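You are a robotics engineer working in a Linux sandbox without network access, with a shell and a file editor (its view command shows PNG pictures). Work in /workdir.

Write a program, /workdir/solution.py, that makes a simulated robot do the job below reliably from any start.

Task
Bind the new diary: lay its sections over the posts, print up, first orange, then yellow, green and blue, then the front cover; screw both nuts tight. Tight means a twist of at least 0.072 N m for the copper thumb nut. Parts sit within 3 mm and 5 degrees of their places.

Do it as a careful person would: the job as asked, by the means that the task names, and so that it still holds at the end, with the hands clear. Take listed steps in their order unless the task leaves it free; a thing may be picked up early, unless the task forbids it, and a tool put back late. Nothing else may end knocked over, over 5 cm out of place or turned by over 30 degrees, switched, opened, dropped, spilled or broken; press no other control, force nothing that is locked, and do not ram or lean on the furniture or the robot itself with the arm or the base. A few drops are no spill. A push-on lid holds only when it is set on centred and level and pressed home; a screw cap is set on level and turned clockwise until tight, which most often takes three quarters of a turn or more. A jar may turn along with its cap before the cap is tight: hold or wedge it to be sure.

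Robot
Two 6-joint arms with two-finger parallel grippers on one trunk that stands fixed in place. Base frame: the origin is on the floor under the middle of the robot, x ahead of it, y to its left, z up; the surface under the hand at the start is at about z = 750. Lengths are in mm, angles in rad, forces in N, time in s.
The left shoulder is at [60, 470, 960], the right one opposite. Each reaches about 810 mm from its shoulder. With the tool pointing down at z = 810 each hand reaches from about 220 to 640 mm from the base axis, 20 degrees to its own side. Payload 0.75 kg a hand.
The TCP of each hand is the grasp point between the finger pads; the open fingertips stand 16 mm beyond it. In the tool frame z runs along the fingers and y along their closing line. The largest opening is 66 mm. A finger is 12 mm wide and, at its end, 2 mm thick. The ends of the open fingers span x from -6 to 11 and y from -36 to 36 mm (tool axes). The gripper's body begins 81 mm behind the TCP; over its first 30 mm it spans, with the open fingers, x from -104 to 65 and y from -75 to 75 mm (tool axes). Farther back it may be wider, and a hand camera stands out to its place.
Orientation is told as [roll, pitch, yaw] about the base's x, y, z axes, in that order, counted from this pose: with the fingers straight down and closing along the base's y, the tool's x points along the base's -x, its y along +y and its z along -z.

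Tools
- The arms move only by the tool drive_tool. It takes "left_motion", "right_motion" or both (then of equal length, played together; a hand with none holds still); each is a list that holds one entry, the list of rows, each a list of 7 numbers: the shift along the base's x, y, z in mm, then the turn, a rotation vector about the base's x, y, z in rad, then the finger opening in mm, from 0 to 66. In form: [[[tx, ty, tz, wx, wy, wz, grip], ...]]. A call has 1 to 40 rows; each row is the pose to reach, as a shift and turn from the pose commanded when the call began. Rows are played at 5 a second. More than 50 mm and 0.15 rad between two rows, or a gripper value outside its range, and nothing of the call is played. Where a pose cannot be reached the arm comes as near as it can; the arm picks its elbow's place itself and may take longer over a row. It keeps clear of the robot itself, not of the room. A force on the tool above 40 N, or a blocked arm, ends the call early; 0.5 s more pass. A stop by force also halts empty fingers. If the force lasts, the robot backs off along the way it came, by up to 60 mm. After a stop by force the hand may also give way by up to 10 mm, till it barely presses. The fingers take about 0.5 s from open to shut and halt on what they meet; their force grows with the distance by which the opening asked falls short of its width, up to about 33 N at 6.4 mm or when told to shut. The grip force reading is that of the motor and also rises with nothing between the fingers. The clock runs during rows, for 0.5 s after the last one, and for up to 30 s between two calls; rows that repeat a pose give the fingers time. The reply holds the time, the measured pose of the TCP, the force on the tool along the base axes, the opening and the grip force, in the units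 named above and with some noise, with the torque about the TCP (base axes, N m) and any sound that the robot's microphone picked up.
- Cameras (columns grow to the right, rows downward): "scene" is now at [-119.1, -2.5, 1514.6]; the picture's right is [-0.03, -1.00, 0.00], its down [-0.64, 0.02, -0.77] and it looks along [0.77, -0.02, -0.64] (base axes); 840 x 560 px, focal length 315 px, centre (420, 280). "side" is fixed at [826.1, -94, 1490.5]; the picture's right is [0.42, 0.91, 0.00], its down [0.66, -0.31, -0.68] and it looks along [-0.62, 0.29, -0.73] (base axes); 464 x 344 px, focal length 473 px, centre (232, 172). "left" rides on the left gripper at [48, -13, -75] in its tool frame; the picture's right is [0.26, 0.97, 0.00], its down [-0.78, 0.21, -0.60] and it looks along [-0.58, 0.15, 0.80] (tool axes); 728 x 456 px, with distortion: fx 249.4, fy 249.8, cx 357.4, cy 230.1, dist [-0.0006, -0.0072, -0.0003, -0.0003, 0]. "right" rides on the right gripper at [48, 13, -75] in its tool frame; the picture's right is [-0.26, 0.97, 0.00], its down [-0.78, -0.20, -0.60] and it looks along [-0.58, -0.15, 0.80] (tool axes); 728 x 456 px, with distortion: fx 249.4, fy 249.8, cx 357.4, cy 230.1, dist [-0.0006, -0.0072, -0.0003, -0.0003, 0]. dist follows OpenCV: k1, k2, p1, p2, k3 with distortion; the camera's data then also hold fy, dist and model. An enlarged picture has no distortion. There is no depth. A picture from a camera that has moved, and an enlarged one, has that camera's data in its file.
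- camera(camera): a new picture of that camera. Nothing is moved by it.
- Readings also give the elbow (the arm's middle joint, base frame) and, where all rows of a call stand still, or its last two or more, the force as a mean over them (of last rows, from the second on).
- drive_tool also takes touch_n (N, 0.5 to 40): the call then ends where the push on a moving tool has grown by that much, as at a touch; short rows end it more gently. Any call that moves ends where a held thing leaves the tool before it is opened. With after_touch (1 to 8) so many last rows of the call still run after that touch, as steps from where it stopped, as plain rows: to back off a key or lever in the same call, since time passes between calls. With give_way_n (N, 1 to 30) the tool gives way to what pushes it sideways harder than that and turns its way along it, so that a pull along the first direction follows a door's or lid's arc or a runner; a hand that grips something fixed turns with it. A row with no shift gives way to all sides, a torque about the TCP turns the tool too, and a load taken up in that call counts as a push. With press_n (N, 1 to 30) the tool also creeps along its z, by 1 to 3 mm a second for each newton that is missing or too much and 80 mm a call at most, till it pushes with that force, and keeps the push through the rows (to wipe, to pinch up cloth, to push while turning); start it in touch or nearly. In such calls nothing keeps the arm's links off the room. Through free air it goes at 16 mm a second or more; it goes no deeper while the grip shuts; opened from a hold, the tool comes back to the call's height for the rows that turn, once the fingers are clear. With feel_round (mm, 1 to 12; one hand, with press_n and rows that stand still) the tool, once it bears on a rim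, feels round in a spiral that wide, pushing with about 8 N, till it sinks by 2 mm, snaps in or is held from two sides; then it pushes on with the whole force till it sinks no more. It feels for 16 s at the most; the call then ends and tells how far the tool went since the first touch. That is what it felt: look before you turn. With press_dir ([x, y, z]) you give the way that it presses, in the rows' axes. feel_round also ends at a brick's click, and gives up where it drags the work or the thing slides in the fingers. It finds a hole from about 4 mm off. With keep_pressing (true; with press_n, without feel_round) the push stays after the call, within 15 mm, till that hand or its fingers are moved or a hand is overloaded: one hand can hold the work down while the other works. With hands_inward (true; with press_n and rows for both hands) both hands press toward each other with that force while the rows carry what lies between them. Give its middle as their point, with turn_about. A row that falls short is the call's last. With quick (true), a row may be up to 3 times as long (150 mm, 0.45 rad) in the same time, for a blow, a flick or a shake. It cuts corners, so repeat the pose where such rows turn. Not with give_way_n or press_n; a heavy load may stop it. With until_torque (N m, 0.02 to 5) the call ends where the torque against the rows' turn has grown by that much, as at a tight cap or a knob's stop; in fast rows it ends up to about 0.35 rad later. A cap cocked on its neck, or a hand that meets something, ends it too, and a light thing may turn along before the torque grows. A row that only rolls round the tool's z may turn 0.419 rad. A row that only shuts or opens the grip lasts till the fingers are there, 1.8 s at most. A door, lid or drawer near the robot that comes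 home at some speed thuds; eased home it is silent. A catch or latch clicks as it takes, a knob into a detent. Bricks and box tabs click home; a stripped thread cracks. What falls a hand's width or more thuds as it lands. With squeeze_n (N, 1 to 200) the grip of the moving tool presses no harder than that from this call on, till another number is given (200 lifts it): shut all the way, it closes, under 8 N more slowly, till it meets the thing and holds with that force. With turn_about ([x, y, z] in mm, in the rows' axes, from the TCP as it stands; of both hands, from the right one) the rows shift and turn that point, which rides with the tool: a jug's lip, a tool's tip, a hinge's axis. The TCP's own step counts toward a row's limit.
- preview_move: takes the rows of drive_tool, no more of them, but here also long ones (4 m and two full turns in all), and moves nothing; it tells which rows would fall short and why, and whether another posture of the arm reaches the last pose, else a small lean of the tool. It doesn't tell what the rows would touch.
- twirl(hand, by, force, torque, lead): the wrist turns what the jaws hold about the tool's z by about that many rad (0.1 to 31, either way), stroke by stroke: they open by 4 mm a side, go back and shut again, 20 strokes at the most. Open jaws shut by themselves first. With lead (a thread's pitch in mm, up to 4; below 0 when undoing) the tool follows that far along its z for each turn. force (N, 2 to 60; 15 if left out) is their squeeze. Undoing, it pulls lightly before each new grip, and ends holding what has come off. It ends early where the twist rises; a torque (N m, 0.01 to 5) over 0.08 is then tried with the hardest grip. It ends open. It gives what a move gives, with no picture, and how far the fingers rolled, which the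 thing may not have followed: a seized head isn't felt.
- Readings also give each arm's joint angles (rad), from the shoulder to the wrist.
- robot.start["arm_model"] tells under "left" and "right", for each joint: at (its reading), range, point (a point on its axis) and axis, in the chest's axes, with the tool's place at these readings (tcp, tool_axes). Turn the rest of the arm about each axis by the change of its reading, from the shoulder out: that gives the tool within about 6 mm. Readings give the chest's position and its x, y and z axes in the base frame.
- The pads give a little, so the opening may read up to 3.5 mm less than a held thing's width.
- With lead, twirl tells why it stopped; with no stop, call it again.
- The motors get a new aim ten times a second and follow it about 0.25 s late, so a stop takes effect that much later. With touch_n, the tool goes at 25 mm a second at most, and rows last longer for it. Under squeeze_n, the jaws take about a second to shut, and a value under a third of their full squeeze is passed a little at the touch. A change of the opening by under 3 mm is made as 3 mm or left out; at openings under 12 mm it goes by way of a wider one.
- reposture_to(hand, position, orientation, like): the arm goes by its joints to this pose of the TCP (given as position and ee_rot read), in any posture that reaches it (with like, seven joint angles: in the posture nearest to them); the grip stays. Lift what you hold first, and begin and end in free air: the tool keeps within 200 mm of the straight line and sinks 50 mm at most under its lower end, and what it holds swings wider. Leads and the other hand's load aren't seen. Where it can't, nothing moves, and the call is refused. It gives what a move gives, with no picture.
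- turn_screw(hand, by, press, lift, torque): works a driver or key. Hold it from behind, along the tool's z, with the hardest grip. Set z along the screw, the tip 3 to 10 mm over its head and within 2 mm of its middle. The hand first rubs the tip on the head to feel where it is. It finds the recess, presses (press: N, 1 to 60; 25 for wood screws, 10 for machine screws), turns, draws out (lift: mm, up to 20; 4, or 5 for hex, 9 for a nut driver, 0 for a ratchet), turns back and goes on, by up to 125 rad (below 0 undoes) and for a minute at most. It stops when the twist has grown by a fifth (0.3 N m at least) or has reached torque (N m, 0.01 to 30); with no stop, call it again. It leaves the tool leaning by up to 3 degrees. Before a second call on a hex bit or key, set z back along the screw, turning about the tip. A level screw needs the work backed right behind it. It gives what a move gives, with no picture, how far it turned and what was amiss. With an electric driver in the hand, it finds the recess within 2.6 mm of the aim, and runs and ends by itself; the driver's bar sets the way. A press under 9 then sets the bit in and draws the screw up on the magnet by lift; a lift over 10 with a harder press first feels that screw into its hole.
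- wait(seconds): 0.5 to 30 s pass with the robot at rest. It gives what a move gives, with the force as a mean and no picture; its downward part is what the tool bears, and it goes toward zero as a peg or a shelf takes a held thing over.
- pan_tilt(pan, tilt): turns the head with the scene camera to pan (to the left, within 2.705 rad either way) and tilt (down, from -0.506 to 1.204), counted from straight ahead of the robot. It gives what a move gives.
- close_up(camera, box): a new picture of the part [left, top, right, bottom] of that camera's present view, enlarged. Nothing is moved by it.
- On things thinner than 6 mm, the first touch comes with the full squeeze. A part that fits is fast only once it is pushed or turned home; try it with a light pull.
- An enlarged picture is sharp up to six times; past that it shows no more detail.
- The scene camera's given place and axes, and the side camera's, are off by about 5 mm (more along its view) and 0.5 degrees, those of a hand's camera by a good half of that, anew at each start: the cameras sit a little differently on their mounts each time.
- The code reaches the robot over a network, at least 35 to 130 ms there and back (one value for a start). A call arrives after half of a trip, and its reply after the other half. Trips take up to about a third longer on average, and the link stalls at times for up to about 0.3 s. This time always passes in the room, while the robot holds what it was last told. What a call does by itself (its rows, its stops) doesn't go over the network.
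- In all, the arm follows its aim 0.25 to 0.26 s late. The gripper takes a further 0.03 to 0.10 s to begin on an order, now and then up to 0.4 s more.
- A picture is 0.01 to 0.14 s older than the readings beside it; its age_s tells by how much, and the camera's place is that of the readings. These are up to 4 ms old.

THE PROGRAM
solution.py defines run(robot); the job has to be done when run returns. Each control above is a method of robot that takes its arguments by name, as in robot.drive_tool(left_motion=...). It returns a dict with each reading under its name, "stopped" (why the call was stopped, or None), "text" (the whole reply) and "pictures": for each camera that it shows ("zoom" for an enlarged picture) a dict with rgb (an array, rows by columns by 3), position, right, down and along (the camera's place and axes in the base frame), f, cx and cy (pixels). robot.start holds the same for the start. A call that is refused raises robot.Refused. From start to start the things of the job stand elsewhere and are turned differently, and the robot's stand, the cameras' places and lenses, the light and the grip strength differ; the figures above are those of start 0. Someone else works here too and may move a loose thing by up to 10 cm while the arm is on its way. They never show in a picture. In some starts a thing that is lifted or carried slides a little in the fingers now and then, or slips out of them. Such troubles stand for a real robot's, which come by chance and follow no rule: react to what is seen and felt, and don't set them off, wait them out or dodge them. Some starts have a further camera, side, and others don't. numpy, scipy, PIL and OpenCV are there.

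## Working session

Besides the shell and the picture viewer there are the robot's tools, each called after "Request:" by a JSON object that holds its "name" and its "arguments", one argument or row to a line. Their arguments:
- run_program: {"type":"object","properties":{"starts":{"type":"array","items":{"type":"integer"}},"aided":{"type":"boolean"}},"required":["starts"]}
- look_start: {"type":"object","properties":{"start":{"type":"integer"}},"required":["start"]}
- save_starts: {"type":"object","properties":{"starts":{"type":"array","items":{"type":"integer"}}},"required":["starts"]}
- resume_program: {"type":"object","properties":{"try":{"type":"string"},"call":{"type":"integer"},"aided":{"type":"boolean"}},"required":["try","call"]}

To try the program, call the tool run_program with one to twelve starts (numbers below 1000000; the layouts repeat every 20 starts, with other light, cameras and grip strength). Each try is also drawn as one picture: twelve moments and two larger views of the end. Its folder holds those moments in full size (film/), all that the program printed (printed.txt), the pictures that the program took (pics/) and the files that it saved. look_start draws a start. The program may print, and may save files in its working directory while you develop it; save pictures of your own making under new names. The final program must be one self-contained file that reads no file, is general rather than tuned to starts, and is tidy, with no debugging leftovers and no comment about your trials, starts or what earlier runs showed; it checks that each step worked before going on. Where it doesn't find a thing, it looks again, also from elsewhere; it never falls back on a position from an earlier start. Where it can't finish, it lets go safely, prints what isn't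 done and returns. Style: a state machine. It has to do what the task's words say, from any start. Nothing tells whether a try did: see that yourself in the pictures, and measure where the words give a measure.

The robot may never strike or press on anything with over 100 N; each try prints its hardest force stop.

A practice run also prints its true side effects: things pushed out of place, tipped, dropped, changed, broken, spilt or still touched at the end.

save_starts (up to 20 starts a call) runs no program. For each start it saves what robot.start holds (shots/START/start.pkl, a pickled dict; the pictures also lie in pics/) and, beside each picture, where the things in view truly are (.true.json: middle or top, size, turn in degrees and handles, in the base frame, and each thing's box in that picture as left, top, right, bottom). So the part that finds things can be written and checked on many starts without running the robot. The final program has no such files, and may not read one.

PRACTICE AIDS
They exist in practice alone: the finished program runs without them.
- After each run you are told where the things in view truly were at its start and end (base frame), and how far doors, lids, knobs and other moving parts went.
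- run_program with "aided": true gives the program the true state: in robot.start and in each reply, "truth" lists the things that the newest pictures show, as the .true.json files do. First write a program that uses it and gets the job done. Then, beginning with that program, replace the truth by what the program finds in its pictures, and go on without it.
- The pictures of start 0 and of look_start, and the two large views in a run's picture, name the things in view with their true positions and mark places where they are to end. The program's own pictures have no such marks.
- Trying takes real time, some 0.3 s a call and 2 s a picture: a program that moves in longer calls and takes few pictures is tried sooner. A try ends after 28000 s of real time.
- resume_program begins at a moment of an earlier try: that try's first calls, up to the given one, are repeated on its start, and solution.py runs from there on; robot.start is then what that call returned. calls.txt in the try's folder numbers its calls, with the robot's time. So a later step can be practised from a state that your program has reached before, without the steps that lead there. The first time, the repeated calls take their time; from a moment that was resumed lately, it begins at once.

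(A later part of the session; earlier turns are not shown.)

```bash
cd /workdir; python3 -c "
import json,glob,pickle
for s in range(20):
    T={}
    nuts=[]
    for f in sorted(glob.glob(f'shots/{s}/pics/*.true.json')):
        for t in json.load(open(f))['things']:
            if 'nut' in t['name']:
                if t['centre'] not in [n['centre'] for n in nuts]: nuts.append(t)
            else: T[t['name']]=t
    d=pickle.load(open(f'shots/{s}/start.pkl','rb'))
    print('==',s,list(d['pictures']),d['left_position'],d['right_position'],d['head pan, tilt'],d['chest position'])
    for n,t in T.items():
        if any(k in n for k in ['diary','cover','cradle','sorter']):
            print('   ',n,t['centre'],t['size'],t['yaw'],t['tilt'],t['foot_top_z'])
    for t in nuts: print('   ',t['name'],t['centre'],t['size'])
    print('    others',[(n,t['centre']) for n,t in T.items() if not any(k in n for k in ['diary','cover','cradle','sorter'])])
"
```

```text
== 0 ['scene', 'right', 'left', 'side'] [359.8, 273.9, 1039.0] [344.6, -71.4, 1002.3] [-0.028, 0.691] [0.0, -0.1, 960.1]
    orange diary section [389.0, 193.0, 810.0] [105.0, 148.0, 5.0] -93.0 90 [758.0, 863.0]
    yellow diary section [394.0, 307.0, 810.0] [105.0, 148.0, 5.0] -93.0 90 [758.0, 863.0]
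    green diary section [387.0, 155.0, 810.0] [105.0, 148.0, 5.0] -93.0 90 [758.0, 863.0]
    blue diary section [392.0, 269.0, 810.0] [105.0, 148.0, 5.0] -93.0 90 [758.0, 863.0]
    front cover [390.0, 231.0, 812.0] [109.0, 152.0, 3.0] 87.0 90 [758.0, 867.0]
    back cover [405.0, -47.0, 816.0] [109.0, 152.0, 32.0] -90.0 0 [800.0, 832.0]
    binding cradle [405.0, -46.0, 776.0] [132.0, 177.0, 53.0] -90.0 0 [750.0, 803.0]
    letter sorter [390.0, 231.0, 770.0] [180.0, 120.0, 40.0] -93.0 0 [750.0, 790.0]
    copper thumb nut [494.0, 171.0, 755.0] [20.0, 20.0, 11.0]
    copper thumb nut [372.0, 65.0, 755.0] [20.0, 20.0, 11.0]
    others [('red travel brush', [377.0, 498.0, 811.0]), ('blue travel brush', [433.0, 498.0, 811.0]), ('january card', [574.0, -105.0, 750.0]), ('ink pad lid', [584.0, 250.0, 765.0]), ('swatch card', [582.0, 25.0, 750.0]), ('ink pad', [585.0, 250.0, 756.0])]
== 1 ['scene', 'right', 'left', 'side'] [341.8, 88.5, 1003.4] [349.6, -229.0, 1071.7] [-0.267, 1.091] [0.0, -0.0, 960.1]
    orange diary section [455.0, -28.0, 810.0] [105.0, 148.0, 5.0] -90.0 90 [758.0, 863.0]
    yellow diary section [455.0, 86.0, 810.0] [105.0, 148.0, 5.0] -90.0 90 [758.0, 863.0]
    green diary section [455.0, -66.0, 810.0] [105.0, 148.0, 5.0] -90.0 90 [758.0, 863.0]
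    blue diary section [455.0, 48.0, 810.0] [105.0, 148.0, 5.0] -90.0 90 [758.0, 863.0]
    front cover [455.0, 10.0, 812.0] [109.0, 152.0, 3.0] 90.0 90 [758.0, 867.0]
    letter sorter [455.0, 10.0, 770.0] [180.0, 120.0, 40.0] -90.0 0 [750.0, 790.0]
    back cover [455.0, -247.0, 816.0] [109.0, 152.0, 32.0] -90.0 0 [800.0, 832.0]
    binding cradle [455.0, -246.0, 776.0] [132.0, 177.0, 53.0] -90.0 0 [750.0, 803.0]
    copper thumb nut [524.0, -146.0, 755.0] [20.0, 20.0, 11.0]
    copper thumb nut [470.0, -110.0, 755.0] [20.0, 20.0, 11.0]
    others [('red travel brush', [427.0, 298.0, 811.0]), ('blue travel brush', [483.0, 298.0, 811.0]), ('brush holder', [455.0, 298.0, 753.0]), ('ink pad lid', [634.0, 50.0, 765.0]), ('ink pad', [635.0, 50.0, 756.0]), ('water pot lid', [570.0, 288.0, 745.0])]
== 2 ['scene', 'right', 'left', 'side'] [271.0, 102.4, 1068.2] [302.6, -183.0, 1070.7] [-0.206, 1.049] [0.1, -0.1, 960.1]
    orange diary section [391.0, 43.0, 810.0] [105.0, 148.0, 5.0] -88.0 90 [758.0, 863.0]
    yellow diary section [388.0, 157.0, 810.0] [105.0, 148.0, 5.0] -88.0 90 [758.0, 863.0]
    green diary section [392.0, 5.0, 810.0] [105.0, 148.0, 5.0] -88.0 90 [758.0, 863.0]
    blue diary section [389.0, 119.0, 810.0] [105.0, 148.0, 5.0] -88.0 90 [758.0, 863.0]
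    front cover [390.0, 81.0, 812.0] [109.0, 152.0, 3.0] 92.0 90 [758.0, 867.0]
    back cover [405.0, -197.0, 816.0] [109.0, 152.0, 32.0] -90.0 0 [800.0, 832.0]
    binding cradle [405.0, -196.0, 776.0] [132.0, 177.0, 53.0] -90.0 0 [750.0, 803.0]
    letter sorter [390.0, 81.0, 770.0] [180.0, 120.0, 40.0] -88.0 0 [750.0, 790.0]
    copper thumb nut [371.0, -92.0, 755.0] [20.0, 20.0, 11.0]
    copper thumb nut [328.0, -67.0, 755.0] [20.0, 20.0, 11.0]
    others [('red travel brush', [377.0, 348.0, 811.0]), ('blue travel brush', [433.0, 348.0, 811.0]), ('brush holder', [405.0, 348.0, 753.0]), ('january card', [574.0, -255.0, 750.0]), ('swatch card', [582.0, -125.0, 750.0]), ('ink pad lid', [584.0, 100.0, 765.0])]
== 3 ['scene', 'right', 'left', 'side'] [383.7, 345.1, 1077.1] [346.5, -61.8, 1033.2] [0.077, 0.993] [0.0, -0.0, 960.0]
    orange diary section [376.0, 189.0, 810.0] [105.0, 148.0, 5.0] -85.0 90 [758.0, 863.0]
    yellow diary section [365.0, 303.0, 810.0] [105.0, 148.0, 5.0] -85.0 90 [758.0, 863.0]
    green diary section [380.0, 151.0, 810.0] [105.0, 148.0, 5.0] -85.0 90 [758.0, 863.0]
    blue diary section [369.0, 265.0, 810.0] [105.0, 148.0, 5.0] -85.0 90 [758.0, 863.0]
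    front cover [373.0, 227.0, 812.0] [109.0, 152.0, 3.0] 95.0 90 [758.0, 867.0]
    back cover [405.0, -47.0, 816.0] [109.0, 152.0, 32.0] -90.0 0 [800.0, 832.0]
    binding cradle [405.0, -46.0, 776.0] [132.0, 177.0, 53.0] -90.0 0 [750.0, 803.0]
    letter sorter [373.0, 227.0, 770.0] [180.0, 120.0, 40.0] -85.0 0 [750.0, 790.0]
    copper thumb nut [549.0, 117.0, 755.0] [20.0, 20.0, 11.0]
    copper thumb nut [490.0, 55.0, 755.0] [20.0, 20.0, 11.0]
    others [('red travel brush', [377.0, 498.0, 811.0]), ('blue travel brush', [433.0, 498.0, 811.0]), ('brush holder', [405.0, 498.0, 753.0]), ('january card', [574.0, -105.0, 750.0]), ('swatch card', [582.0, 25.0, 750.0]), ('ink pad lid', [584.0, 250.0, 765.0])]
== 4 ['scene', 'right', 'left', 'side'] [308.4, 174.3, 1107.0] [339.8, -92.6, 1027.4] [0.264, 0.777] [0.0, -0.1, 960.0]
    orange diary section [386.0, 109.0, 810.0] [105.0, 148.0, 5.0] -87.0 90 [758.0, 863.0]
    yellow diary section [379.0, 223.0, 810.0] [105.0, 148.0, 5.0] -87.0 90 [758.0, 863.0]
    green diary section [388.0, 71.0, 810.0] [105.0, 148.0, 5.0] -87.0 90 [758.0, 863.0]
    blue diary section [381.0, 185.0, 810.0] [105.0, 148.0, 5.0] -87.0 90 [758.0, 863.0]
    front cover [383.0, 147.0, 812.0] [109.0, 152.0, 3.0] 93.0 90 [758.0, 867.0]
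    back cover [405.0, -97.0, 816.0] [109.0, 152.0, 32.0] -90.0 0 [800.0, 832.0]
    binding cradle [405.0, -96.0, 776.0] [132.0, 177.0, 53.0] -90.0 0 [750.0, 803.0]
    letter sorter [383.0, 147.0, 770.0] [180.0, 120.0, 40.0] -87.0 0 [750.0, 790.0]
    copper thumb nut [423.0, 17.0, 755.0] [20.0, 20.0, 11.0]
    copper thumb nut [474.0, 22.0, 755.0] [20.0, 20.0, 11.0]
    others [('january card', [574.0, -155.0, 750.0]), ('swatch card', [582.0, -25.0, 750.0]), ('rubber stamp', [610.0, 90.0, 781.0]), ('red travel brush', [377.0, 448.0, 811.0]), ('blue travel brush', [433.0, 448.0, 811.0]), ('ink pad lid', [584.0, 200.0, 765.0])]
== 5 ['scene', 'right', 'left', 'side'] [318.4, 316.3, 1029.2] [350.9, -19.5, 1001.9] [0.466, 0.901] [0.2, 0.0, 960.0]
    orange diary section [455.0, 172.0, 810.0] [105.0, 148.0, 5.0] -90.0 90 [758.0, 863.0]
    yellow diary section [455.0, 286.0, 810.0] [105.0, 148.0, 5.0] -90.0 90 [758.0, 863.0]
    green diary section [455.0, 134.0, 810.0] [105.0, 148.0, 5.0] -90.0 90 [758.0, 863.0]
    blue diary section [455.0, 248.0, 810.0] [105.0, 148.0, 5.0] -90.0 90 [758.0, 863.0]
    front cover [455.0, 210.0, 812.0] [109.0, 152.0, 3.0] 90.0 90 [758.0, 867.0]
    back cover [455.0, -47.0, 816.0] [109.0, 152.0, 32.0] -90.0 0 [800.0, 832.0]
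    binding cradle [455.0, -46.0, 776.0] [132.0, 177.0, 53.0] -90.0 0 [750.0, 803.0]
    letter sorter [455.0, 210.0, 770.0] [180.0, 120.0, 40.0] -90.0 0 [750.0, 790.0]
    copper thumb nut [348.0, 286.0, 755.0] [20.0, 20.0, 11.0]
    copper thumb nut [570.0, 218.0, 755.0] [20.0, 20.0, 11.0]
    others [('red travel brush', [427.0, 498.0, 811.0]), ('blue travel brush', [483.0, 498.0, 811.0]), ('brush holder', [455.0, 498.0, 753.0]), ('swatch card', [632.0, 25.0, 750.0]), ('january card', [624.0, -105.0, 750.0]), ('water pot lid', [570.0, 488.0, 745.0])]
== 6 ['scene', 'right', 'left', 'side'] [349.5, 230.4, 1072.5] [340.5, -89.1, 1003.0] [0.101, 0.99] [-0.2, -0.0, 960.1]
    orange diary section [420.0, 137.0, 810.0] [105.0, 148.0, 5.0] -97.0 90 [758.0, 863.0]
    yellow diary section [434.0, 250.0, 810.0] [105.0, 148.0, 5.0] -97.0 90 [758.0, 863.0]
    green diary section [416.0, 99.0, 810.0] [105.0, 148.0, 5.0] -97.0 90 [758.0, 863.0]
    blue diary section [429.0, 213.0, 810.0] [105.0, 148.0, 5.0] -97.0 90 [758.0, 863.0]
    front cover [425.0, 175.0, 812.0] [109.0, 152.0, 3.0] 83.0 90 [758.0, 867.0]
    back cover [455.0, -97.0, 816.0] [109.0, 152.0, 32.0] -90.0 0 [800.0, 832.0]
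    binding cradle [455.0, -96.0, 776.0] [132.0, 177.0, 53.0] -90.0 0 [750.0, 803.0]
    letter sorter [425.0, 175.0, 770.0] [180.0, 120.0, 40.0] -97.0 0 [750.0, 790.0]
    copper thumb nut [429.0, 3.0, 755.0] [20.0, 20.0, 11.0]
    copper thumb nut [382.0, 34.0, 755.0] [20.0, 20.0, 11.0]
    others [('red travel brush', [427.0, 448.0, 811.0]), ('blue travel brush', [483.0, 448.0, 811.0]), ('january card', [624.0, -155.0, 750.0]), ('swatch card', [632.0, -25.0, 750.0]), ('brush holder', [455.0, 448.0, 753.0]), ('ink pad lid', [634.0, 200.0, 765.0])]
== 7 ['scene', 'right', 'left', 'side'] [322.2, 144.9, 1004.5] [325.5, -136.0, 1004.4] [-0.01, 0.937] [0.0, 0.2, 960.0]
    orange diary section [347.0, 78.0, 810.0] [105.0, 148.0, 5.0] -96.0 90 [758.0, 863.0]
    yellow diary section [360.0, 191.0, 810.0] [105.0, 148.0, 5.0] -96.0 90 [758.0, 863.0]
    green diary section [343.0, 40.0, 810.0] [105.0, 148.0, 5.0] -96.0 90 [758.0, 863.0]
    blue diary section [356.0, 154.0, 810.0] [105.0, 148.0, 5.0] -96.0 90 [758.0, 863.0]
    front cover [351.0, 116.0, 812.0] [109.0, 152.0, 3.0] 84.0 90 [758.0, 867.0]
    back cover [355.0, -147.0, 816.0] [109.0, 152.0, 32.0] -90.0 0 [800.0, 832.0]
    binding cradle [355.0, -146.0, 776.0] [132.0, 177.0, 53.0] -90.0 0 [750.0, 803.0]
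    letter sorter [351.0, 116.0, 770.0] [180.0, 120.0, 40.0] -96.0 0 [750.0, 790.0]
    copper thumb nut [339.0, -22.0, 755.0] [20.0, 20.0, 11.0]
    copper thumb nut [271.0, -9.0, 755.0] [20.0, 20.0, 11.0]
    others [('ink pad lid', [534.0, 150.0, 765.0]), ('red travel brush', [327.0, 398.0, 811.0]), ('ink pad', [535.0, 150.0, 756.0]), ('blue travel brush', [383.0, 398.0, 811.0]), ('january card', [524.0, -205.0, 750.0]), ('swatch card', [532.0, -75.0, 750.0])]
== 8 ['scene', 'right', 'left', 'side'] [383.0, 293.8, 1044.6] [349.0, -43.6, 1002.2] [-0.031, 0.813] [0.0, -0.1, 960.0]
    orange diary section [378.0, 185.0, 810.0] [105.0, 148.0, 5.0] -96.0 90 [758.0, 863.0]
    yellow diary section [389.0, 298.0, 810.0] [105.0, 148.0, 5.0] -96.0 90 [758.0, 863.0]
    green diary section [374.0, 147.0, 810.0] [105.0, 148.0, 5.0] -96.0 90 [758.0, 863.0]
    blue diary section [385.0, 261.0, 810.0] [105.0, 148.0, 5.0] -96.0 90 [758.0, 863.0]
    front cover [382.0, 223.0, 812.0] [109.0, 152.0, 3.0] 84.0 90 [758.0, 867.0]
    back cover [355.0, -47.0, 816.0] [109.0, 152.0, 32.0] -90.0 0 [800.0, 832.0]
    binding cradle [355.0, -46.0, 776.0] [132.0, 177.0, 53.0] -90.0 0 [750.0, 803.0]
    letter sorter [382.0, 223.0, 770.0] [180.0, 120.0, 40.0] -96.0 0 [750.0, 790.0]
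    copper thumb nut [408.0, 93.0, 755.0] [20.0, 20.0, 11.0]
    copper thumb nut [468.0, 67.0, 755.0] [20.0, 20.0, 11.0]
    others [('january card', [524.0, -105.0, 750.0]), ('blue travel brush', [383.0, 498.0, 811.0]), ('red travel brush', [327.0, 498.0, 811.0]), ('swatch card', [532.0, 25.0, 750.0]), ('ink pad lid', [534.0, 250.0, 765.0]), ('ink pad', [535.0, 250.0, 756.0])]
== 9 ['scene', 'right', 'left', 'side'] [358.7, 215.6, 1060.3] [276.4, -82.1, 1072.8] [-0.141, 0.974] [0.1, 0.0, 959.9]
    orange diary section [406.0, 71.0, 810.0] [105.0, 148.0, 5.0] -93.0 90 [758.0, 863.0]
    yellow diary section [411.0, 185.0, 810.0] [105.0, 148.0, 5.0] -93.0 90 [758.0, 863.0]
    green diary section [404.0, 33.0, 810.0] [105.0, 148.0, 5.0] -93.0 90 [758.0, 863.0]
    blue diary section [409.0, 147.0, 810.0] [105.0, 148.0, 5.0] -93.0 90 [758.0, 863.0]
    front cover [407.0, 109.0, 812.0] [109.0, 152.0, 3.0] 87.0 90 [758.0, 867.0]
    back cover [405.0, -147.0, 816.0] [109.0, 152.0, 32.0] -90.0 0 [800.0, 832.0]
    letter sorter [407.0, 109.0, 770.0] [180.0, 120.0, 40.0] -93.0 0 [750.0, 790.0]
    binding cradle [405.0, -146.0, 776.0] [132.0, 177.0, 53.0] -90.0 0 [750.0, 803.0]
    copper thumb nut [287.0, -124.0, 755.0] [20.0, 20.0, 11.0]
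    copper thumb nut [538.0, 35.0, 755.0] [20.0, 20.0, 11.0]
    others [('red travel brush', [377.0, 398.0, 811.0]), ('blue travel brush', [433.0, 398.0, 811.0]), ('brush holder', [405.0, 398.0, 753.0]), ('ink pad lid', [584.0, 150.0, 765.0]), ('ink pad', [585.0, 150.0, 756.0]), ('water pot lid', [520.0, 388.0, 745.0])]
== 10 ['scene', 'right', 'left', 'side'] [267.2, 111.1, 1067.4] [325.8, -135.8, 1058.4] [-0.007, 1.047] [0.1, 0.0, 960.1]
    orange diary section [324.0, 89.0, 810.0] [105.0, 148.0, 5.0] -88.0 90 [758.0, 863.0]
    yellow diary section [319.0, 203.0, 810.0] [105.0, 148.0, 5.0] -88.0 90 [758.0, 863.0]
    green diary section [325.0, 51.0, 810.0] [105.0, 148.0, 5.0] -88.0 90 [758.0, 863.0]
    blue diary section [320.0, 165.0, 810.0] [105.0, 148.0, 5.0] -88.0 90 [758.0, 863.0]
    front cover [322.0, 127.0, 812.0] [109.0, 152.0, 3.0] 92.0 90 [758.0, 867.0]
    back cover [355.0, -147.0, 816.0] [109.0, 152.0, 32.0] -90.0 0 [800.0, 832.0]
    binding cradle [355.0, -146.0, 776.0] [132.0, 177.0, 53.0] -90.0 0 [750.0, 803.0]
    letter sorter [322.0, 127.0, 770.0] [180.0, 120.0, 40.0] -88.0 0 [750.0, 790.0]
    copper thumb nut [461.0, -18.0, 755.0] [20.0, 20.0, 11.0]
    copper thumb nut [276.0, -29.0, 755.0] [20.0, 20.0, 11.0]
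    others [('january card', [524.0, -205.0, 750.0]), ('swatch card', [532.0, -75.0, 750.0]), ('red travel brush', [327.0, 398.0, 811.0]), ('ink pad lid', [534.0, 150.0, 765.0]), ('rubber stamp', [560.0, 40.0, 781.0]), ('blue travel brush', [383.0, 398.0, 811.0])]
== 11 ['scene', 'right', 'left', 'side'] [264.4, 118.1, 1066.0] [328.8, -129.0, 1031.3] [-0.052, 0.915] [0.1, 0.0, 960.1]
    orange diary section [312.0, 67.0, 810.0] [105.0, 148.0, 5.0] -92.0 90 [758.0, 863.0]
    yellow diary section [316.0, 181.0, 810.0] [105.0, 148.0, 5.0] -92.0 90 [758.0, 863.0]
    green diary section [311.0, 29.0, 810.0] [105.0, 148.0, 5.0] -92.0 90 [758.0, 863.0]
    blue diary section [315.0, 143.0, 810.0] [105.0, 148.0, 5.0] -92.0 90 [758.0, 863.0]
    front cover [314.0, 105.0, 812.0] [109.0, 152.0, 3.0] 88.0 90 [758.0, 867.0]
    back cover [305.0, -147.0, 816.0] [109.0, 152.0, 32.0] -90.0 0 [800.0, 832.0]
    binding cradle [305.0, -146.0, 776.0] [132.0, 177.0, 53.0] -90.0 0 [750.0, 803.0]
    letter sorter [314.0, 105.0, 770.0] [180.0, 120.0, 40.0] -92.0 0 [750.0, 790.0]
    copper thumb nut [321.0, -34.0, 755.0] [20.0, 20.0, 11.0]
    copper thumb nut [250.0, -42.0, 755.0] [20.0, 20.0, 11.0]
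    others [('swatch card', [482.0, -75.0, 750.0]), ('january card', [474.0, -205.0, 750.0]), ('rubber stamp', [510.0, 40.0, 781.0]), ('ink pad lid', [484.0, 150.0, 765.0]), ('ink pad', [485.0, 150.0, 756.0]), ('red travel brush', [277.0, 398.0, 811.0])]
== 12 ['scene', 'right', 'left', 'side'] [355.7, 264.2, 1094.5] [334.6, -110.0, 1045.3] [0.047, 0.956] [0.1, -0.1, 960.0]
    orange diary section [374.0, 134.0, 810.0] [105.0, 148.0, 5.0] -98.0 90 [758.0, 863.0]
    yellow diary section [391.0, 247.0, 810.0] [105.0, 148.0, 5.0] -98.0 90 [758.0, 863.0]
    green diary section [369.0, 97.0, 810.0] [105.0, 148.0, 5.0] -98.0 90 [758.0, 863.0]
    blue diary section [385.0, 210.0, 810.0] [105.0, 148.0, 5.0] -98.0 90 [758.0, 863.0]
    front cover [380.0, 172.0, 812.0] [109.0, 152.0, 3.0] 82.0 90 [758.0, 867.0]
    back cover [355.0, -97.0, 816.0] [109.0, 152.0, 32.0] -90.0 0 [800.0, 832.0]
    binding cradle [355.0, -96.0, 776.0] [132.0, 177.0, 53.0] -90.0 0 [750.0, 803.0]
    letter sorter [380.0, 172.0, 770.0] [180.0, 120.0, 40.0] -98.0 0 [750.0, 790.0]
    copper thumb nut [248.0, 35.0, 755.0] [20.0, 20.0, 11.0]
    copper thumb nut [377.0, 11.0, 755.0] [20.0, 20.0, 11.0]
    others [('red travel brush', [327.0, 448.0, 811.0]), ('january card', [524.0, -155.0, 750.0]), ('blue travel brush', [383.0, 448.0, 811.0]), ('swatch card', [532.0, -25.0, 750.0]), ('ink pad lid', [534.0, 200.0, 765.0]), ('ink pad', [535.0, 200.0, 756.0])]
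== 13 ['scene', 'right', 'left', 'side'] [324.0, 141.8, 1050.9] [326.1, -134.3, 1004.3] [0.105, 0.846] [0.1, -0.1, 959.9]
    orange diary section [383.0, 14.0, 810.0] [105.0, 148.0, 5.0] -89.0 90 [758.0, 863.0]
    yellow diary section [382.0, 128.0, 810.0] [105.0, 148.0, 5.0] -89.0 90 [758.0, 863.0]
    green diary section [383.0, -24.0, 810.0] [105.0, 148.0, 5.0] -89.0 90 [758.0, 863.0]
    blue diary section [382.0, 90.0, 810.0] [105.0, 148.0, 5.0] -89.0 90 [758.0, 863.0]
    front cover [383.0, 52.0, 812.0] [109.0, 152.0, 3.0] 91.0 90 [758.0, 867.0]
    back cover [355.0, -197.0, 816.0] [109.0, 152.0, 32.0] -90.0 0 [800.0, 832.0]
    binding cradle [355.0, -196.0, 776.0] [132.0, 177.0, 53.0] -90.0 0 [750.0, 803.0]
    letter sorter [383.0, 52.0, 770.0] [180.0, 120.0, 40.0] -89.0 0 [750.0, 790.0]
    copper thumb nut [352.0, -91.0, 755.0] [20.0, 20.0, 11.0]
    copper thumb nut [263.0, 81.0, 755.0] [20.0, 20.0, 11.0]
    others [('red travel brush', [327.0, 348.0, 811.0]), ('swatch card', [532.0, -125.0, 750.0]), ('blue travel brush', [383.0, 348.0, 811.0]), ('january card', [524.0, -255.0, 750.0]), ('rubber stamp', [560.0, -10.0, 781.0]), ('ink pad lid', [534.0, 100.0, 765.0])]
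== 14 ['scene', 'right', 'left', 'side'] [412.4, 398.5, 1093.0] [351.0, -18.7, 1002.0] [0.51, 0.75] [-0.0, -0.2, 959.9]
    orange diary section [376.0, 166.0, 810.0] [105.0, 148.0, 5.0] -95.0 90 [758.0, 863.0]
    yellow diary section [387.0, 280.0, 810.0] [105.0, 148.0, 5.0] -95.0 90 [758.0, 863.0]
    green diary section [372.0, 129.0, 810.0] [105.0, 148.0, 5.0] -95.0 90 [758.0, 863.0]
    blue diary section [383.0, 242.0, 810.0] [105.0, 148.0, 5.0] -95.0 90 [758.0, 863.0]
    front cover [379.0, 204.0, 812.0] [109.0, 152.0, 3.0] 85.0 90 [758.0, 867.0]
    back cover [355.0, -47.0, 816.0] [109.0, 152.0, 32.0] -90.0 0 [800.0, 832.0]
    binding cradle [355.0, -46.0, 776.0] [132.0, 177.0, 53.0] -90.0 0 [750.0, 803.0]
    letter sorter [379.0, 204.0, 770.0] [180.0, 120.0, 40.0] -95.0 0 [750.0, 790.0]
    copper thumb nut [253.0, 156.0, 755.0] [20.0, 20.0, 11.0]
    copper thumb nut [311.0, 56.0, 755.0] [20.0, 20.0, 11.0]
    others [('swatch card', [532.0, 25.0, 750.0]), ('blue travel brush', [383.0, 498.0, 811.0]), ('january card', [524.0, -105.0, 750.0]), ('red travel brush', [327.0, 498.0, 811.0]), ('rubber stamp', [560.0, 140.0, 781.0]), ('brush holder', [355.0, 498.0, 753.0])]
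== 15 ['scene', 'right', 'left', 'side'] [357.7, 216.0, 1037.6] [341.5, -87.0, 1039.7] [0.45, 0.768] [-0.1, -0.0, 959.9]
    orange diary section [416.0, 132.0, 810.0] [105.0, 148.0, 5.0] -92.0 90 [758.0, 863.0]
    yellow diary section [419.0, 246.0, 810.0] [105.0, 148.0, 5.0] -92.0 90 [758.0, 863.0]
    green diary section [415.0, 94.0, 810.0] [105.0, 148.0, 5.0] -92.0 90 [758.0, 863.0]
    blue diary section [418.0, 208.0, 810.0] [105.0, 148.0, 5.0] -92.0 90 [758.0, 863.0]
    front cover [417.0, 170.0, 812.0] [109.0, 152.0, 3.0] 88.0 90 [758.0, 867.0]
    back cover [405.0, -97.0, 816.0] [109.0, 152.0, 32.0] -90.0 0 [800.0, 832.0]
    binding cradle [405.0, -96.0, 776.0] [132.0, 177.0, 53.0] -90.0 0 [750.0, 803.0]
    letter sorter [417.0, 170.0, 770.0] [180.0, 120.0, 40.0] -92.0 0 [750.0, 790.0]
    copper thumb nut [319.0, 28.0, 755.0] [20.0, 20.0, 11.0]
    copper thumb nut [312.0, 109.0, 755.0] [20.0, 20.0, 11.0]
    others [('red travel brush', [377.0, 448.0, 811.0]), ('blue travel brush', [433.0, 448.0, 811.0]), ('ink pad lid', [584.0, 200.0, 765.0]), ('ink pad', [585.0, 200.0, 756.0]), ('brush holder', [405.0, 448.0, 753.0]), ('january card', [574.0, -155.0, 750.0])]
== 16 ['scene', 'right', 'left', 'side'] [314.2, 164.2, 1070.0] [332.8, -115.8, 1026.2] [-0.099, 0.901] [-0.1, 0.0, 960.0]
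    orange diary section [475.0, 74.0, 810.0] [105.0, 148.0, 5.0] -84.0 90 [758.0, 863.0]
    yellow diary section [462.0, 188.0, 810.0] [105.0, 148.0, 5.0] -84.0 90 [758.0, 863.0]
    green diary section [479.0, 37.0, 810.0] [105.0, 148.0, 5.0] -84.0 90 [758.0, 863.0]
    blue diary section [466.0, 150.0, 810.0] [105.0, 148.0, 5.0] -84.0 90 [758.0, 863.0]
    front cover [470.0, 112.0, 812.0] [109.0, 152.0, 3.0] 96.0 90 [758.0, 867.0]
    back cover [455.0, -147.0, 816.0] [109.0, 152.0, 32.0] -90.0 0 [800.0, 832.0]
    binding cradle [455.0, -146.0, 776.0] [132.0, 177.0, 53.0] -90.0 0 [750.0, 803.0]
    letter sorter [470.0, 112.0, 770.0] [180.0, 120.0, 40.0] -84.0 0 [750.0, 790.0]
    copper thumb nut [364.0, 131.0, 755.0] [20.0, 20.0, 11.0]
    copper thumb nut [501.0, -46.0, 755.0] [20.0, 20.0, 11.0]
    others [('red travel brush', [427.0, 398.0, 811.0]), ('blue travel brush', [483.0, 398.0, 811.0]), ('swatch card', [632.0, -75.0, 750.0]), ('january card', [624.0, -205.0, 750.0]), ('brush holder', [455.0, 398.0, 753.0]), ('ink pad lid', [634.0, 150.0, 765.0])]
== 17 ['scene', 'right', 'left', 'side'] [324.7, 140.4, 1004.4] [303.5, -182.3, 1076.9] [-0.305, 0.946] [0.0, -0.0, 960.2]
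    orange diary section [381.0, 30.0, 810.0] [105.0, 148.0, 5.0] -110.0 90 [758.0, 863.0]
    yellow diary section [419.0, 137.0, 810.0] [105.0, 148.0, 5.0] -110.0 90 [758.0, 863.0]
    green diary section [368.0, -6.0, 810.0] [105.0, 148.0, 5.0] -110.0 90 [758.0, 863.0]
    blue diary section [407.0, 101.0, 810.0] [105.0, 148.0, 5.0] -110.0 90 [758.0, 863.0]
    front cover [394.0, 66.0, 812.0] [109.0, 152.0, 3.0] 70.0 90 [758.0, 867.0]
    letter sorter [394.0, 66.0, 770.0] [180.0, 120.0, 40.0] -110.0 0 [750.0, 790.0]
    back cover [405.0, -197.0, 816.0] [109.0, 152.0, 32.0] -90.0 0 [800.0, 832.0]
    binding cradle [405.0, -196.0, 776.0] [132.0, 177.0, 53.0] -90.0 0 [750.0, 803.0]
    copper thumb nut [495.0, -93.0, 755.0] [20.0, 20.0, 11.0]
    copper thumb nut [547.0, 12.0, 755.0] [20.0, 20.0, 11.0]
    others [('red travel brush', [377.0, 348.0, 811.0]), ('blue travel brush', [433.0, 348.0, 811.0]), ('brush holder', [405.0, 348.0, 753.0]), ('ink pad lid', [584.0, 100.0, 765.0]), ('ink pad', [585.0, 100.0, 756.0]), ('water pot lid', [520.0, 338.0, 745.0])]
== 18 ['scene', 'right', 'left', 'side'] [322.4, 145.7, 1052.7] [264.2, -118.1, 1095.3] [-0.12, 1.052] [0.0, 0.0, 959.9]
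    orange diary section [384.0, 78.0, 810.0] [105.0, 148.0, 5.0] -82.0 90 [758.0, 863.0]
    yellow diary section [368.0, 191.0, 810.0] [105.0, 148.0, 5.0] -82.0 90 [758.0, 863.0]
    green diary section [390.0, 41.0, 810.0] [105.0, 148.0, 5.0] -82.0 90 [758.0, 863.0]
    blue diary section [374.0, 153.0, 810.0] [105.0, 148.0, 5.0] -82.0 90 [758.0, 863.0]
    front cover [379.0, 116.0, 812.0] [109.0, 152.0, 3.0] 98.0 90 [758.0, 867.0]
    letter sorter [379.0, 116.0, 770.0] [180.0, 120.0, 40.0] -82.0 0 [750.0, 790.0]
    back cover [355.0, -147.0, 816.0] [109.0, 152.0, 32.0] -90.0 0 [800.0, 832.0]
    binding cradle [355.0, -146.0, 776.0] [132.0, 177.0, 53.0] -90.0 0 [750.0, 803.0]
    copper thumb nut [333.0, -32.0, 755.0] [20.0, 20.0, 11.0]
    copper thumb nut [427.0, -31.0, 755.0] [20.0, 20.0, 11.0]
    others [('red travel brush', [327.0, 398.0, 811.0]), ('ink pad lid', [534.0, 150.0, 765.0]), ('blue travel brush', [383.0, 398.0, 811.0]), ('ink pad', [535.0, 150.0, 756.0]), ('rubber stamp', [560.0, 40.0, 781.0]), ('brush holder', [355.0, 398.0, 753.0])]
== 19 ['scene', 'right', 'left', 'side'] [374.7, 184.0, 1003.7] [273.3, -93.7, 1054.6] [-0.258, 0.852] [0.1, 0.0, 960.0]
    orange diary section [346.0, 17.0, 810.0] [105.0, 148.0, 5.0] -85.0 90 [758.0, 863.0]
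    yellow diary section [337.0, 130.0, 810.0] [105.0, 148.0, 5.0] -85.0 90 [758.0, 863.0]
    green diary section [349.0, -21.0, 810.0] [105.0, 148.0, 5.0] -85.0 90 [758.0, 863.0]
    blue diary section [340.0, 92.0, 810.0] [105.0, 148.0, 5.0] -85.0 90 [758.0, 863.0]
    front cover [343.0, 54.0, 812.0] [109.0, 152.0, 3.0] 95.0 90 [758.0, 867.0]
    back cover [355.0, -147.0, 816.0] [109.0, 152.0, 32.0] -90.0 0 [800.0, 832.0]
    letter sorter [343.0, 54.0, 770.0] [180.0, 120.0, 40.0] -85.0 0 [750.0, 790.0]
    binding cradle [355.0, -146.0, 776.0] [132.0, 177.0, 53.0] -90.0 0 [750.0, 803.0]
    copper thumb nut [283.0, 183.0, 755.0] [20.0, 20.0, 11.0]
    copper thumb nut [396.0, 178.0, 755.0] [20.0, 20.0, 11.0]
    others [('ink pad lid', [534.0, 150.0, 765.0]), ('red travel brush', [327.0, 398.0, 811.0]), ('blue travel brush', [383.0, 398.0, 811.0]), ('ink pad', [535.0, 150.0, 756.0]), ('brush holder', [355.0, 398.0, 753.0]), ('rubber stamp', [560.0, 40.0, 781.0])]
```

View /workdir/runs/002_start1/pics/000_scene.png

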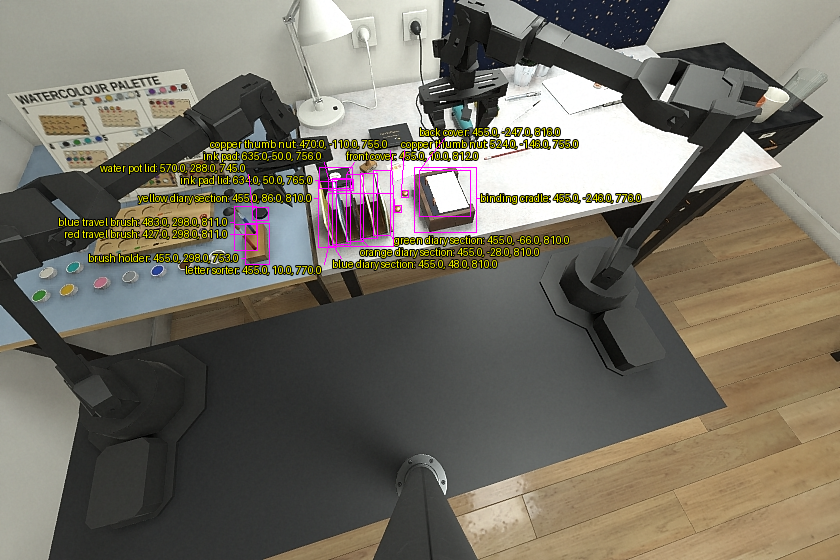

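View /workdir/runs/002_start1/pics/000_left.png

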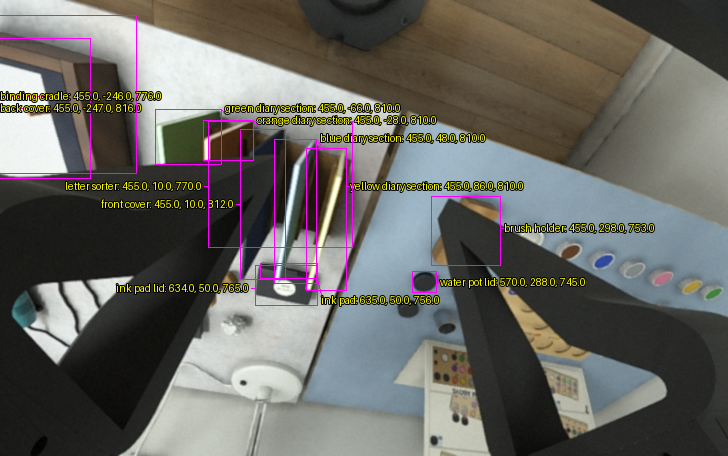

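```bash
cd /workdir; cat > solution.py <<'E'
import numpy as np
def run(robot):
    s=robot.start
    print(s.get('truth'))
    r=robot.close_up(camera='right',box=[290,30,490,240]); print(r['text'],{k:v for k,v in r['pictures']['zoom'].items() if k!='rgb'},r['pictures']['zoom']['rgb'].shape)
    r=robot.close_up(camera='right',box=[520,0,728,170])
    r=robot.close_up(camera='right',box=[390,60,500,130])
    r=robot.close_up(camera='scene',box=[270,300,470,420])
    r=robot.close_up(camera='side',box=[220,140,380,300])
    r=robot.close_up(camera='left',box=[180,0,420,220])
    r=robot.drive_tool(right_motion=[[[0,-20*i,-10*i,0,0,0,66] for i in range(1,6)]])
    print(r['text'], list(r), list(r['pictures']))
    r=robot.camera(camera='right')
    print(r['text'], list(r), list(r['pictures']))
    r=robot.preview_move(left_motion=[[[0,-100,-100,-1.57,0,0,66]]])
    print(r)
    r=robot.wait(seconds=0.5)
    print(r['text'])
    print([a for a in dir(robot)])
E
```

```text
(no output)
```

Request:
{"name": "run_program", "arguments": {
  "starts": [0],
  "aided": true
}}

```text
start 0: the program ran to its end; ended at 4 s after 10 calls; force stops 0; side effects: none; picture: runs/003_start0/film.png
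truly, at the start (base frame, mm): orange diary section middle [389.0, 193.0, 810.0], turned -93.0 degrees; yellow diary section middle [394.0, 307.0, 810.0], turned -93.0 degrees; green diary section middle [387.0, 155.0, 810.0], turned -93.0 degrees; blue diary section middle [392.0, 269.0, 810.0], turned -93.0 degrees; front cover middle [390.0, 231.0, 812.0], turned 87.0 degrees; copper thumb nut middle [494.0, 171.0, 755.0], turned -21.0 degrees; copper thumb nut middle [372.0, 65.0, 755.0], turned -143.0 degrees; back cover middle [405.0, -47.0, 816.0], turned -90.0 degrees; binding cradle middle [405.0, -46.0, 776.0], turned -90.0 degrees; letter sorter middle [390.0, 231.0, 770.0], turned -93.0 degrees; red travel brush middle [377.0, 498.0, 811.0], turned -90.0 degrees; blue travel brush middle [433.0, 498.0, 811.0], turned -90.0 degrees; january card middle [574.0, -105.0, 750.0], turned -98.0 degrees; ink pad lid middle [584.0, 250.0, 765.0], turned to -0.0 degrees (shut 0.0, open 175.0); swatch card middle [582.0, 25.0, 750.0], turned -79.0 degrees; ink pad middle [585.0, 250.0, 756.0], turned -90.0 degrees
truly, at the end (base frame, mm): orange diary section middle [389.0, 193.0, 810.0], turned -93.0 degrees; yellow diary section middle [394.0, 307.0, 810.0], turned -93.0 degrees; green diary section middle [387.0, 155.0, 810.0], turned -93.0 degrees; blue diary section middle [392.0, 269.0, 810.0], turned -93.0 degrees; front cover middle [390.0, 231.0, 812.0], turned 87.0 degrees; copper thumb nut middle [494.0, 171.0, 755.0], turned -21.0 degrees; copper thumb nut middle [372.0, 65.0, 755.0], turned -143.0 degrees; back cover middle [405.0, -47.0, 816.0], turned -90.0 degrees; binding cradle middle [405.0, -46.0, 776.0], turned -90.0 degrees; letter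 sorter middle [390.0, 231.0, 770.0], turned -93.0 degrees; january card middle [574.0, -105.0, 750.0], turned -98.0 degrees; red travel brush middle [377.0, 498.0, 811.0], turned -90.0 degrees; pencil middle [555.0, -320.0, 754.0], turned -87.0 degrees; blue travel brush middle [433.0, 498.0, 811.0], turned -90.0 degrees; ink pad lid middle [584.0, 250.0, 765.0], turned to -0.0 degrees (shut 0.0, open 175.0); ink pad middle [585.0, 250.0, 756.0], turned -90.0 degrees
truly, parts that move: ink pad lid turns from 0 (shut) to 175 (open) degrees: -0 at the start, -0 to -0 on the way, -0 at the end
cradle', 'centre': [405.0, -46.0, 776.0], 'size': [132.0, 177.0, 53.0], 'yaw': -90.0, 'tilt': 0, 'foot_top_z': [750.0, 803.0]}, {'name': 'letter sorter', 'centre': [390.0, 231.0, 770.0], 'size': [180.0, 120.0, 40.0], 'yaw': -93.0, 'tilt': 0, 'foot_top_z': [750.0, 790.0]}, {'name': 'january card', 'centre': [574.0, -105.0, 750.0], 'size': [105.0, 74.0, 1.0], 'yaw': -98.0, 'tilt': 0, 'foot_top_z': [750.0, 751.0]}, {'name': 'red travel brush', 'centre': [377.0, 498.0, 811.0], 'size': [10.0, 10.0, 130.0], 'yaw': -90.0, 'tilt': 0, 'foot_top_z': [746.0, 876.0]}, {'name': 'pencil', 'centre': [555.0, -320.0, 754.0], 'size': [172.0, 8.0, 8.0], 'yaw': -87.0, 'tilt': 0, 'foot_top_z': [750.0, 758.0]}, {'name': 'blue travel brush', 'centre': [433.0, 498.0, 811.0], 'size': [10.0, 10.0, 130.0], 'yaw': -90.0, 'tilt': 0, 'foot_top_z': [746.0, 876.0]}, {'name': 'ink pad lid', 'centre': [584.0, 250.0, 765.0], 'handles': [[546.0, 250.0, 766.0]], 'moves': 'turns', 'axis': [0.0, 1.0, 0.0], 'pivot': [618.0, 250.0, 759.0], 'now': -0.0, 'shut_open': [0.0, 175.0]}, {'name': 'ink pad', 'centre': [585.0, 250.0, 756.0], 'size': [96.0, 66.0, 13.0], 'yaw': -90.0, 'tilt': 0, 'foot_top_z': [750.0, 763.0]}], 'pictures':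 {}}
time_s: 3.9
left_position: [359.7, 273.9, 1039.1]
left_ee_rot: [0.01, 0.016, -0.002]
left_wrist_force: [-0.7, -0.1, -2.3]
left_mean force: [-0.62, 0.67, -0.97]
left_torque: [-0.1, -0.04, -0.04]
left_finger_gap: 65.9
left_gripper_force: 0.1
left_joint angles: [0.579, 0.01, 0.0, 1.628, 0.0, 1.524, 0.578]
left_elbow: [113.1, 435.9, 1259.0]
right_position: [343.3, -169.4, 951.9]
right_ee_rot: [-0.023, 0.023, 0.009]
right_wrist_force: [5.6, 7.8, 0.0]
right_mean force: [5.98, 7.93, 0.56]
right_torque: [-0.12, 0.07, -0.05]
right_finger_gap: 65.9
right_gripper_force: 0.1
right_joint angles: [0.815, 0.25, 0.0, 1.607, 0.002, 1.318, 0.805]
right_elbow: [149.9, -374.1, 1236.1]
chest position: [0.0, -0.1, 960.1]
chest axes: [[1.0, 0.0, 0.0], [0.0, 1.0, 0.0], [0.0, 0.0, 1.0]]
head pan, tilt: [-0.028, 0.691]
['Refused', '__class__', '__copy__', '__deepcopy__', '__delattr__', '__dict__', '__dir__', '__doc__', '__eq__', '__firstlineno__', '__format__', '__ge__', '__getattr__', '__getattribute__', '__getstate__', '__gt__', '__hash__', '__init__', '__init_subclass__', '__le__', '__lt__', '__module__', '__ne__', '__new__', '__reduce__', '__reduce_ex__', '__repr__', '__setattr__', '__sizeof__', '__static_attributes__', '__str__', '__subclasshook__', '__weakref__', '_answer', '_n', 'start']
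```

```bash
cd /workdir; ls runs/003_start0 runs/003_start0/*/; cat runs/003_start0/calls.txt; cut -c1-900 runs/003_start0/printed.txt
```

```text
runs/003_start0:
calls.txt
film
film.png
pics
printed.txt
solution.py

runs/003_start0/film/:
00_0s.png
01_0s.png
02_0s.png
03_0s.png
04_0s.png
05_0s.png
06_4s.png
07_4s.png
08_4s.png
09_4s.png
10_4s.png
11_4s.png

runs/003_start0/pics/:
000_left.json
000_left.png
000_right.json
000_right.png
000_scene.json
000_scene.png
000_side.json
000_side.png
001_zoom.json
001_zoom.png
002_zoom.json
002_zoom.png
003_zoom.json
003_zoom.png
004_zoom.json
004_zoom.png
005_zoom.json
005_zoom.png
006_zoom.json
006_zoom.png
008_right.json
008_right.png
1 0.1 s close_up
2 0.3 s close_up
3 0.4 s close_up
4 0.6 s close_up
5 0.7 s close_up
6 0.9 s close_up
7 2.5 s drive_tool
8 2.6 s camera
9 2.8 s preview_move
10 3.9 s wait
[{'name': 'orange diary section', 'centre': [389.0, 193.0, 810.0], 'size': [105.0, 148.0, 5.0], 'yaw': -93.0, 'tilt': 90, 'foot_top_z': [758.0, 863.0]}, {'name': 'yellow diary section', 'centre': [394.0, 307.0, 810.0], 'size': [105.0, 148.0, 5.0], 'yaw': -93.0, 'tilt': 90, 'foot_top_z': [758.0, 863.0]}, {'name': 'green diary section', 'centre': [387.0, 155.0, 810.0], 'size': [105.0, 148.0, 5.0], 'yaw': -93.0, 'tilt': 90, 'foot_top_z': [758.0, 863.0]}, {'name': 'blue diary section', 'centre': [392.0, 269.0, 810.0], 'size': [105.0, 148.0, 5.0], 'yaw': -93.0, 'tilt': 90, 'foot_top_z': [758.0, 863.0]}, {'name': 'front cover', 'centre': [390.0, 231.0, 812.0], 'size': [109.0, 152.0, 3.0], 'yaw': 87.0, 'tilt': 90, 'foot_top_z': [758.0, 867.0]}, {'name': 'copper thumb nut', 'centre': [494.0, 171.0, 755.0], 'size': [20.0, 20.0, 11.0], 'yaw': -21.0, 'tilt': 0, 'foot_top_z': [750.0, 761.0]}, {'name
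2.15 times; it has an f, cx and cy of its own {'position': array([ 296.9,  -57.1, 1077. ]), 'right': array([ 0.2509,  0.9678, -0.0225]), 'down': array([ 0.7862, -0.1901,  0.588 ]), 'along': array([ 0.5647, -0.1653, -0.8085]), 'f': 536.0, 'cx': 293.0, 'cy': 432.0, 'age_s': 0.039} (453, 728, 3)
time_s: 2.5
left_position: [359.7, 273.9, 1039.0]
left_ee_rot: [0.01, 0.016, -0.002]
left_wrist_force: [-1.4, 0.2, -1.0]
left_torque: [-0.1, -0.06, -0.02]
left_finger_gap: 65.9
left_gripper_force: 0.1
left_joint angles: [0.579, 0.01, 0.0, 1.628, 0.0, 1.524, 0.576]
left_elbow: [113.1, 435.9, 1259.0]
right_position: [343.7, -169.1, 952.4]
right_ee_rot: [-0.024, 0.019, 0.005]
right_wrist_force: [6.9, 7.2, 0.5]
right_torque: [-0.06, 0.03, -0.09]
right_finger_gap: 65.9
right_gripper_force: 0.1
right_joint angles: [0.815, 0.25, 0.0, 1.604, -0.002, 1.319, 0.81]
right_elbow: [149.9, -374.1, 1236.1]
right joints allow a turn about the tool's z of: [2.269, -3.84]
chest position: [0.0, -0.1, 960.1]
chest axes: [[1.0, 0.0, 0.0], [0.0, 1.0, 0.0], [0.0, 0.0, 1.0]]
head pan, tilt: [-0.028, 0.691] ['stopped', 'text', 'time_s', 'left_position', 'left_ee_rot', 'left_wrist_force', 'left_torque', 'left_finger_gap', 'left_gripper_force', 'left_joint angles', 'left_elbow', 'right_position', 'right_ee_rot', 'right_wrist_force', 'right_torque', 'right_finger_gap', 'right_gripper_force', 'right_joint angles', 'right_elbow', "right joints allow a turn about the tool's z of", 'chest position', 'chest axes', 'head pan, tilt', 'truth', 'pictures'] []
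taken ['stopped', 'text', 'taken', 'truth', 'pictures'] ['right']
{'stopped': None, 'text': 'every row is in reach', 'every row is in reach': '', 'truth': [{'name': 'orange diary section', 'centre': [389.0, 193.0, 810.0], 'size': [105.0, 148.0, 5.0], 'yaw': -93.0, 'tilt': 90, 'foot_top_z': [758.0, 863.0]}, {'name': 'yellow diary section', 'centre': [394.0, 307.0, 810.0], 'size': [105.0, 148.0, 5.0], 'yaw': -93.0, 'tilt': 90, 'foot_top_z': [758.0, 863.0]}, {'name': 'green diary section', 'centre': [387.0, 155.0, 810.0], 'size': [105.0, 148.0, 5.0], 'yaw': -93.0, 'tilt': 90, 'foot_top_z': [758.0, 863.0]}, {'name': 'blue diary section', 'centre': [392.0, 269.0, 810.0], 'size': [105.0, 148.0, 5.0], 'yaw': -93.0, 'tilt': 90, 'foot_top_z': [758.0, 863.0]}, {'name': 'front cover', 'centre': [390.0, 231.0, 812.0], 'size': [109.0, 152.0, 3.0], 'yaw': 87.0, 'tilt': 90, 'foot_top_z': [758.0, 867.0]}, {'name': 'copper thumb nut', 'centre': [494.0, 171.0, 755.0], '
time_s: 3.9
left_position: [359.7, 273.9, 1039.1]
left_ee_rot: [0.01, 0.016, -0.002]
left_wrist_force: [-0.7, -0.1, -2.3]
left_mean force: [-0.62, 0.67, -0.97]
left_torque: [-0.1, -0.04, -0.04]
left_finger_gap: 65.9
left_gripper_force: 0.1
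left_joint angles: [0.579, 0.01, 0.0, 1.628, 0.0, 1.524, 0.578]
left_elbow: [113.1, 435.9, 1259.0]
right_position: [343.3, -169.4, 951.9]
right_ee_rot: [-0.023, 0.023, 0.009]
right_wrist_force: [5.6, 7.8, 0.0]
right_mean force: [5.98, 7.93, 0.56]
right_torque: [-0.12, 0.07, -0.05]
right_finger_gap: 65.9
right_gripper_force: 0.1
right_joint angles: [0.815, 0.25, 0.0, 1.607, 0.002, 1.318, 0.805]
right_elbow: [149.9, -374.1, 1236.1]
chest position: [0.0, -0.1, 960.1]
chest axes: [[1.0, 0.0, 0.0], [0.0, 1.0, 0.0], [0.0, 0.0, 1.0]]
head pan, tilt: [-0.028, 0.691]
['Refused', '__class__', '__copy__', '__deepcopy__', '__delattr__', '__dict__', '__dir__', '__doc__', '__eq__', '__firstlineno__', '__format__', '__ge__', '__getattr__', '__getattribute__', '__getstate__', '__gt__', '__hash__', '__init__', '__init_subclass__', '__le__', '__lt__', '__module__', '__ne__', '__new__', '__reduce__', '__reduce_ex__', '__repr__', '__setattr__', '__sizeof__', '__static_attributes__', '__str__', '__subclasshook__', '__weakref__', '_answer', '_n', 'start']
```

```bash
cd /workdir; mkdir -p tools tmp; cat > tools/mont.py <<'E'
import sys
from PIL import Image, ImageDraw
out=sys.argv[1]; cols=int(sys.argv[2]); W=int(sys.argv[3]); fs=sys.argv[4:]
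ims=[Image.open(f).convert('RGB') for f in fs]
ims=[i.resize((W,int(i.height*W/i.width)),Image.LANCZOS) for i in ims]
H=max(i.height for i in ims)
rows=(len(ims)+cols-1)//cols
M=Image.new('RGB',(cols*W,rows*H))
d=ImageDraw.Draw(M)
for k,i in enumerate(ims):
    M.paste(i,((k%cols)*W,(k//cols)*H))
    p=fs[k].split('/')
    d.text(((k%cols)*W+3,(k//cols)*H+3),(p[-3] if len(p)>2 else '')+' '+p[-1][:-4],fill=(255,0,255))
M.save(out)
E
python3 tools/mont.py tmp/m.png 2 728 runs/003_start0/pics/00[1-6]_zoom.png; cat runs/003_start0/pics/00[1-6]_zoom.json
```

```text
{"position": [296.9, -57.1, 1077.0], "right": [0.2509, 0.9678, -0.0225], "down": [0.7862, -0.1901, 0.588], "along": [0.5647, -0.1653, -0.8085], "f": 536.0, "cx": 293.0, "cy": 432.0, "age_s": 0.039}{"position": [297.0, -57.3, 1076.9], "right": [0.2508, 0.9678, -0.0237], "down": [0.7857, -0.1893, 0.589], "along": [0.5655, -0.1664, -0.8078], "f": 572.0, "cx": -242.8, "cy": 591.2, "age_s": 0.032}{"position": [297.1, -57.5, 1077.0], "right": [0.2511, 0.9676, -0.0245], "down": [0.785, -0.1887, 0.59], "along": [0.5662, -0.1674, -0.8071], "f": 1601.1, "cx": -200.9, "cy": 1095.0, "age_s": 0.016}{"position": [-119.1, -2.5, 1514.6], "right": [-0.0283, -0.9996, 0.0], "down": [-0.6378, 0.018, -0.77], "along": [0.7697, -0.0218, -0.6381], "f": 1322.5, "cx": 630.0, "cy": -56.0, "age_s": 0.03}{"position": [826.1, -94.0, 1490.5], "right": [0.4247, 0.9053, 0.0], "down": [0.6628, -0.3109, -0.6812], "along": [-0.6167, 0.2893, -0.7321], "f": 1016.0, "cx": 85.8, "cy": 68.8, "age_s": 0.062}{"position": [312.5, 260.3, 1114.4], "right": [-0.2534, 0.9672, 0.0149], "down": [0.7865, 0.1969, 0.5854], "along": [0.5632, 0.1601, -0.8106], "f": 507.4, "cx": 482.7, "cy": 473.7, "age_s": 0.033}
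```

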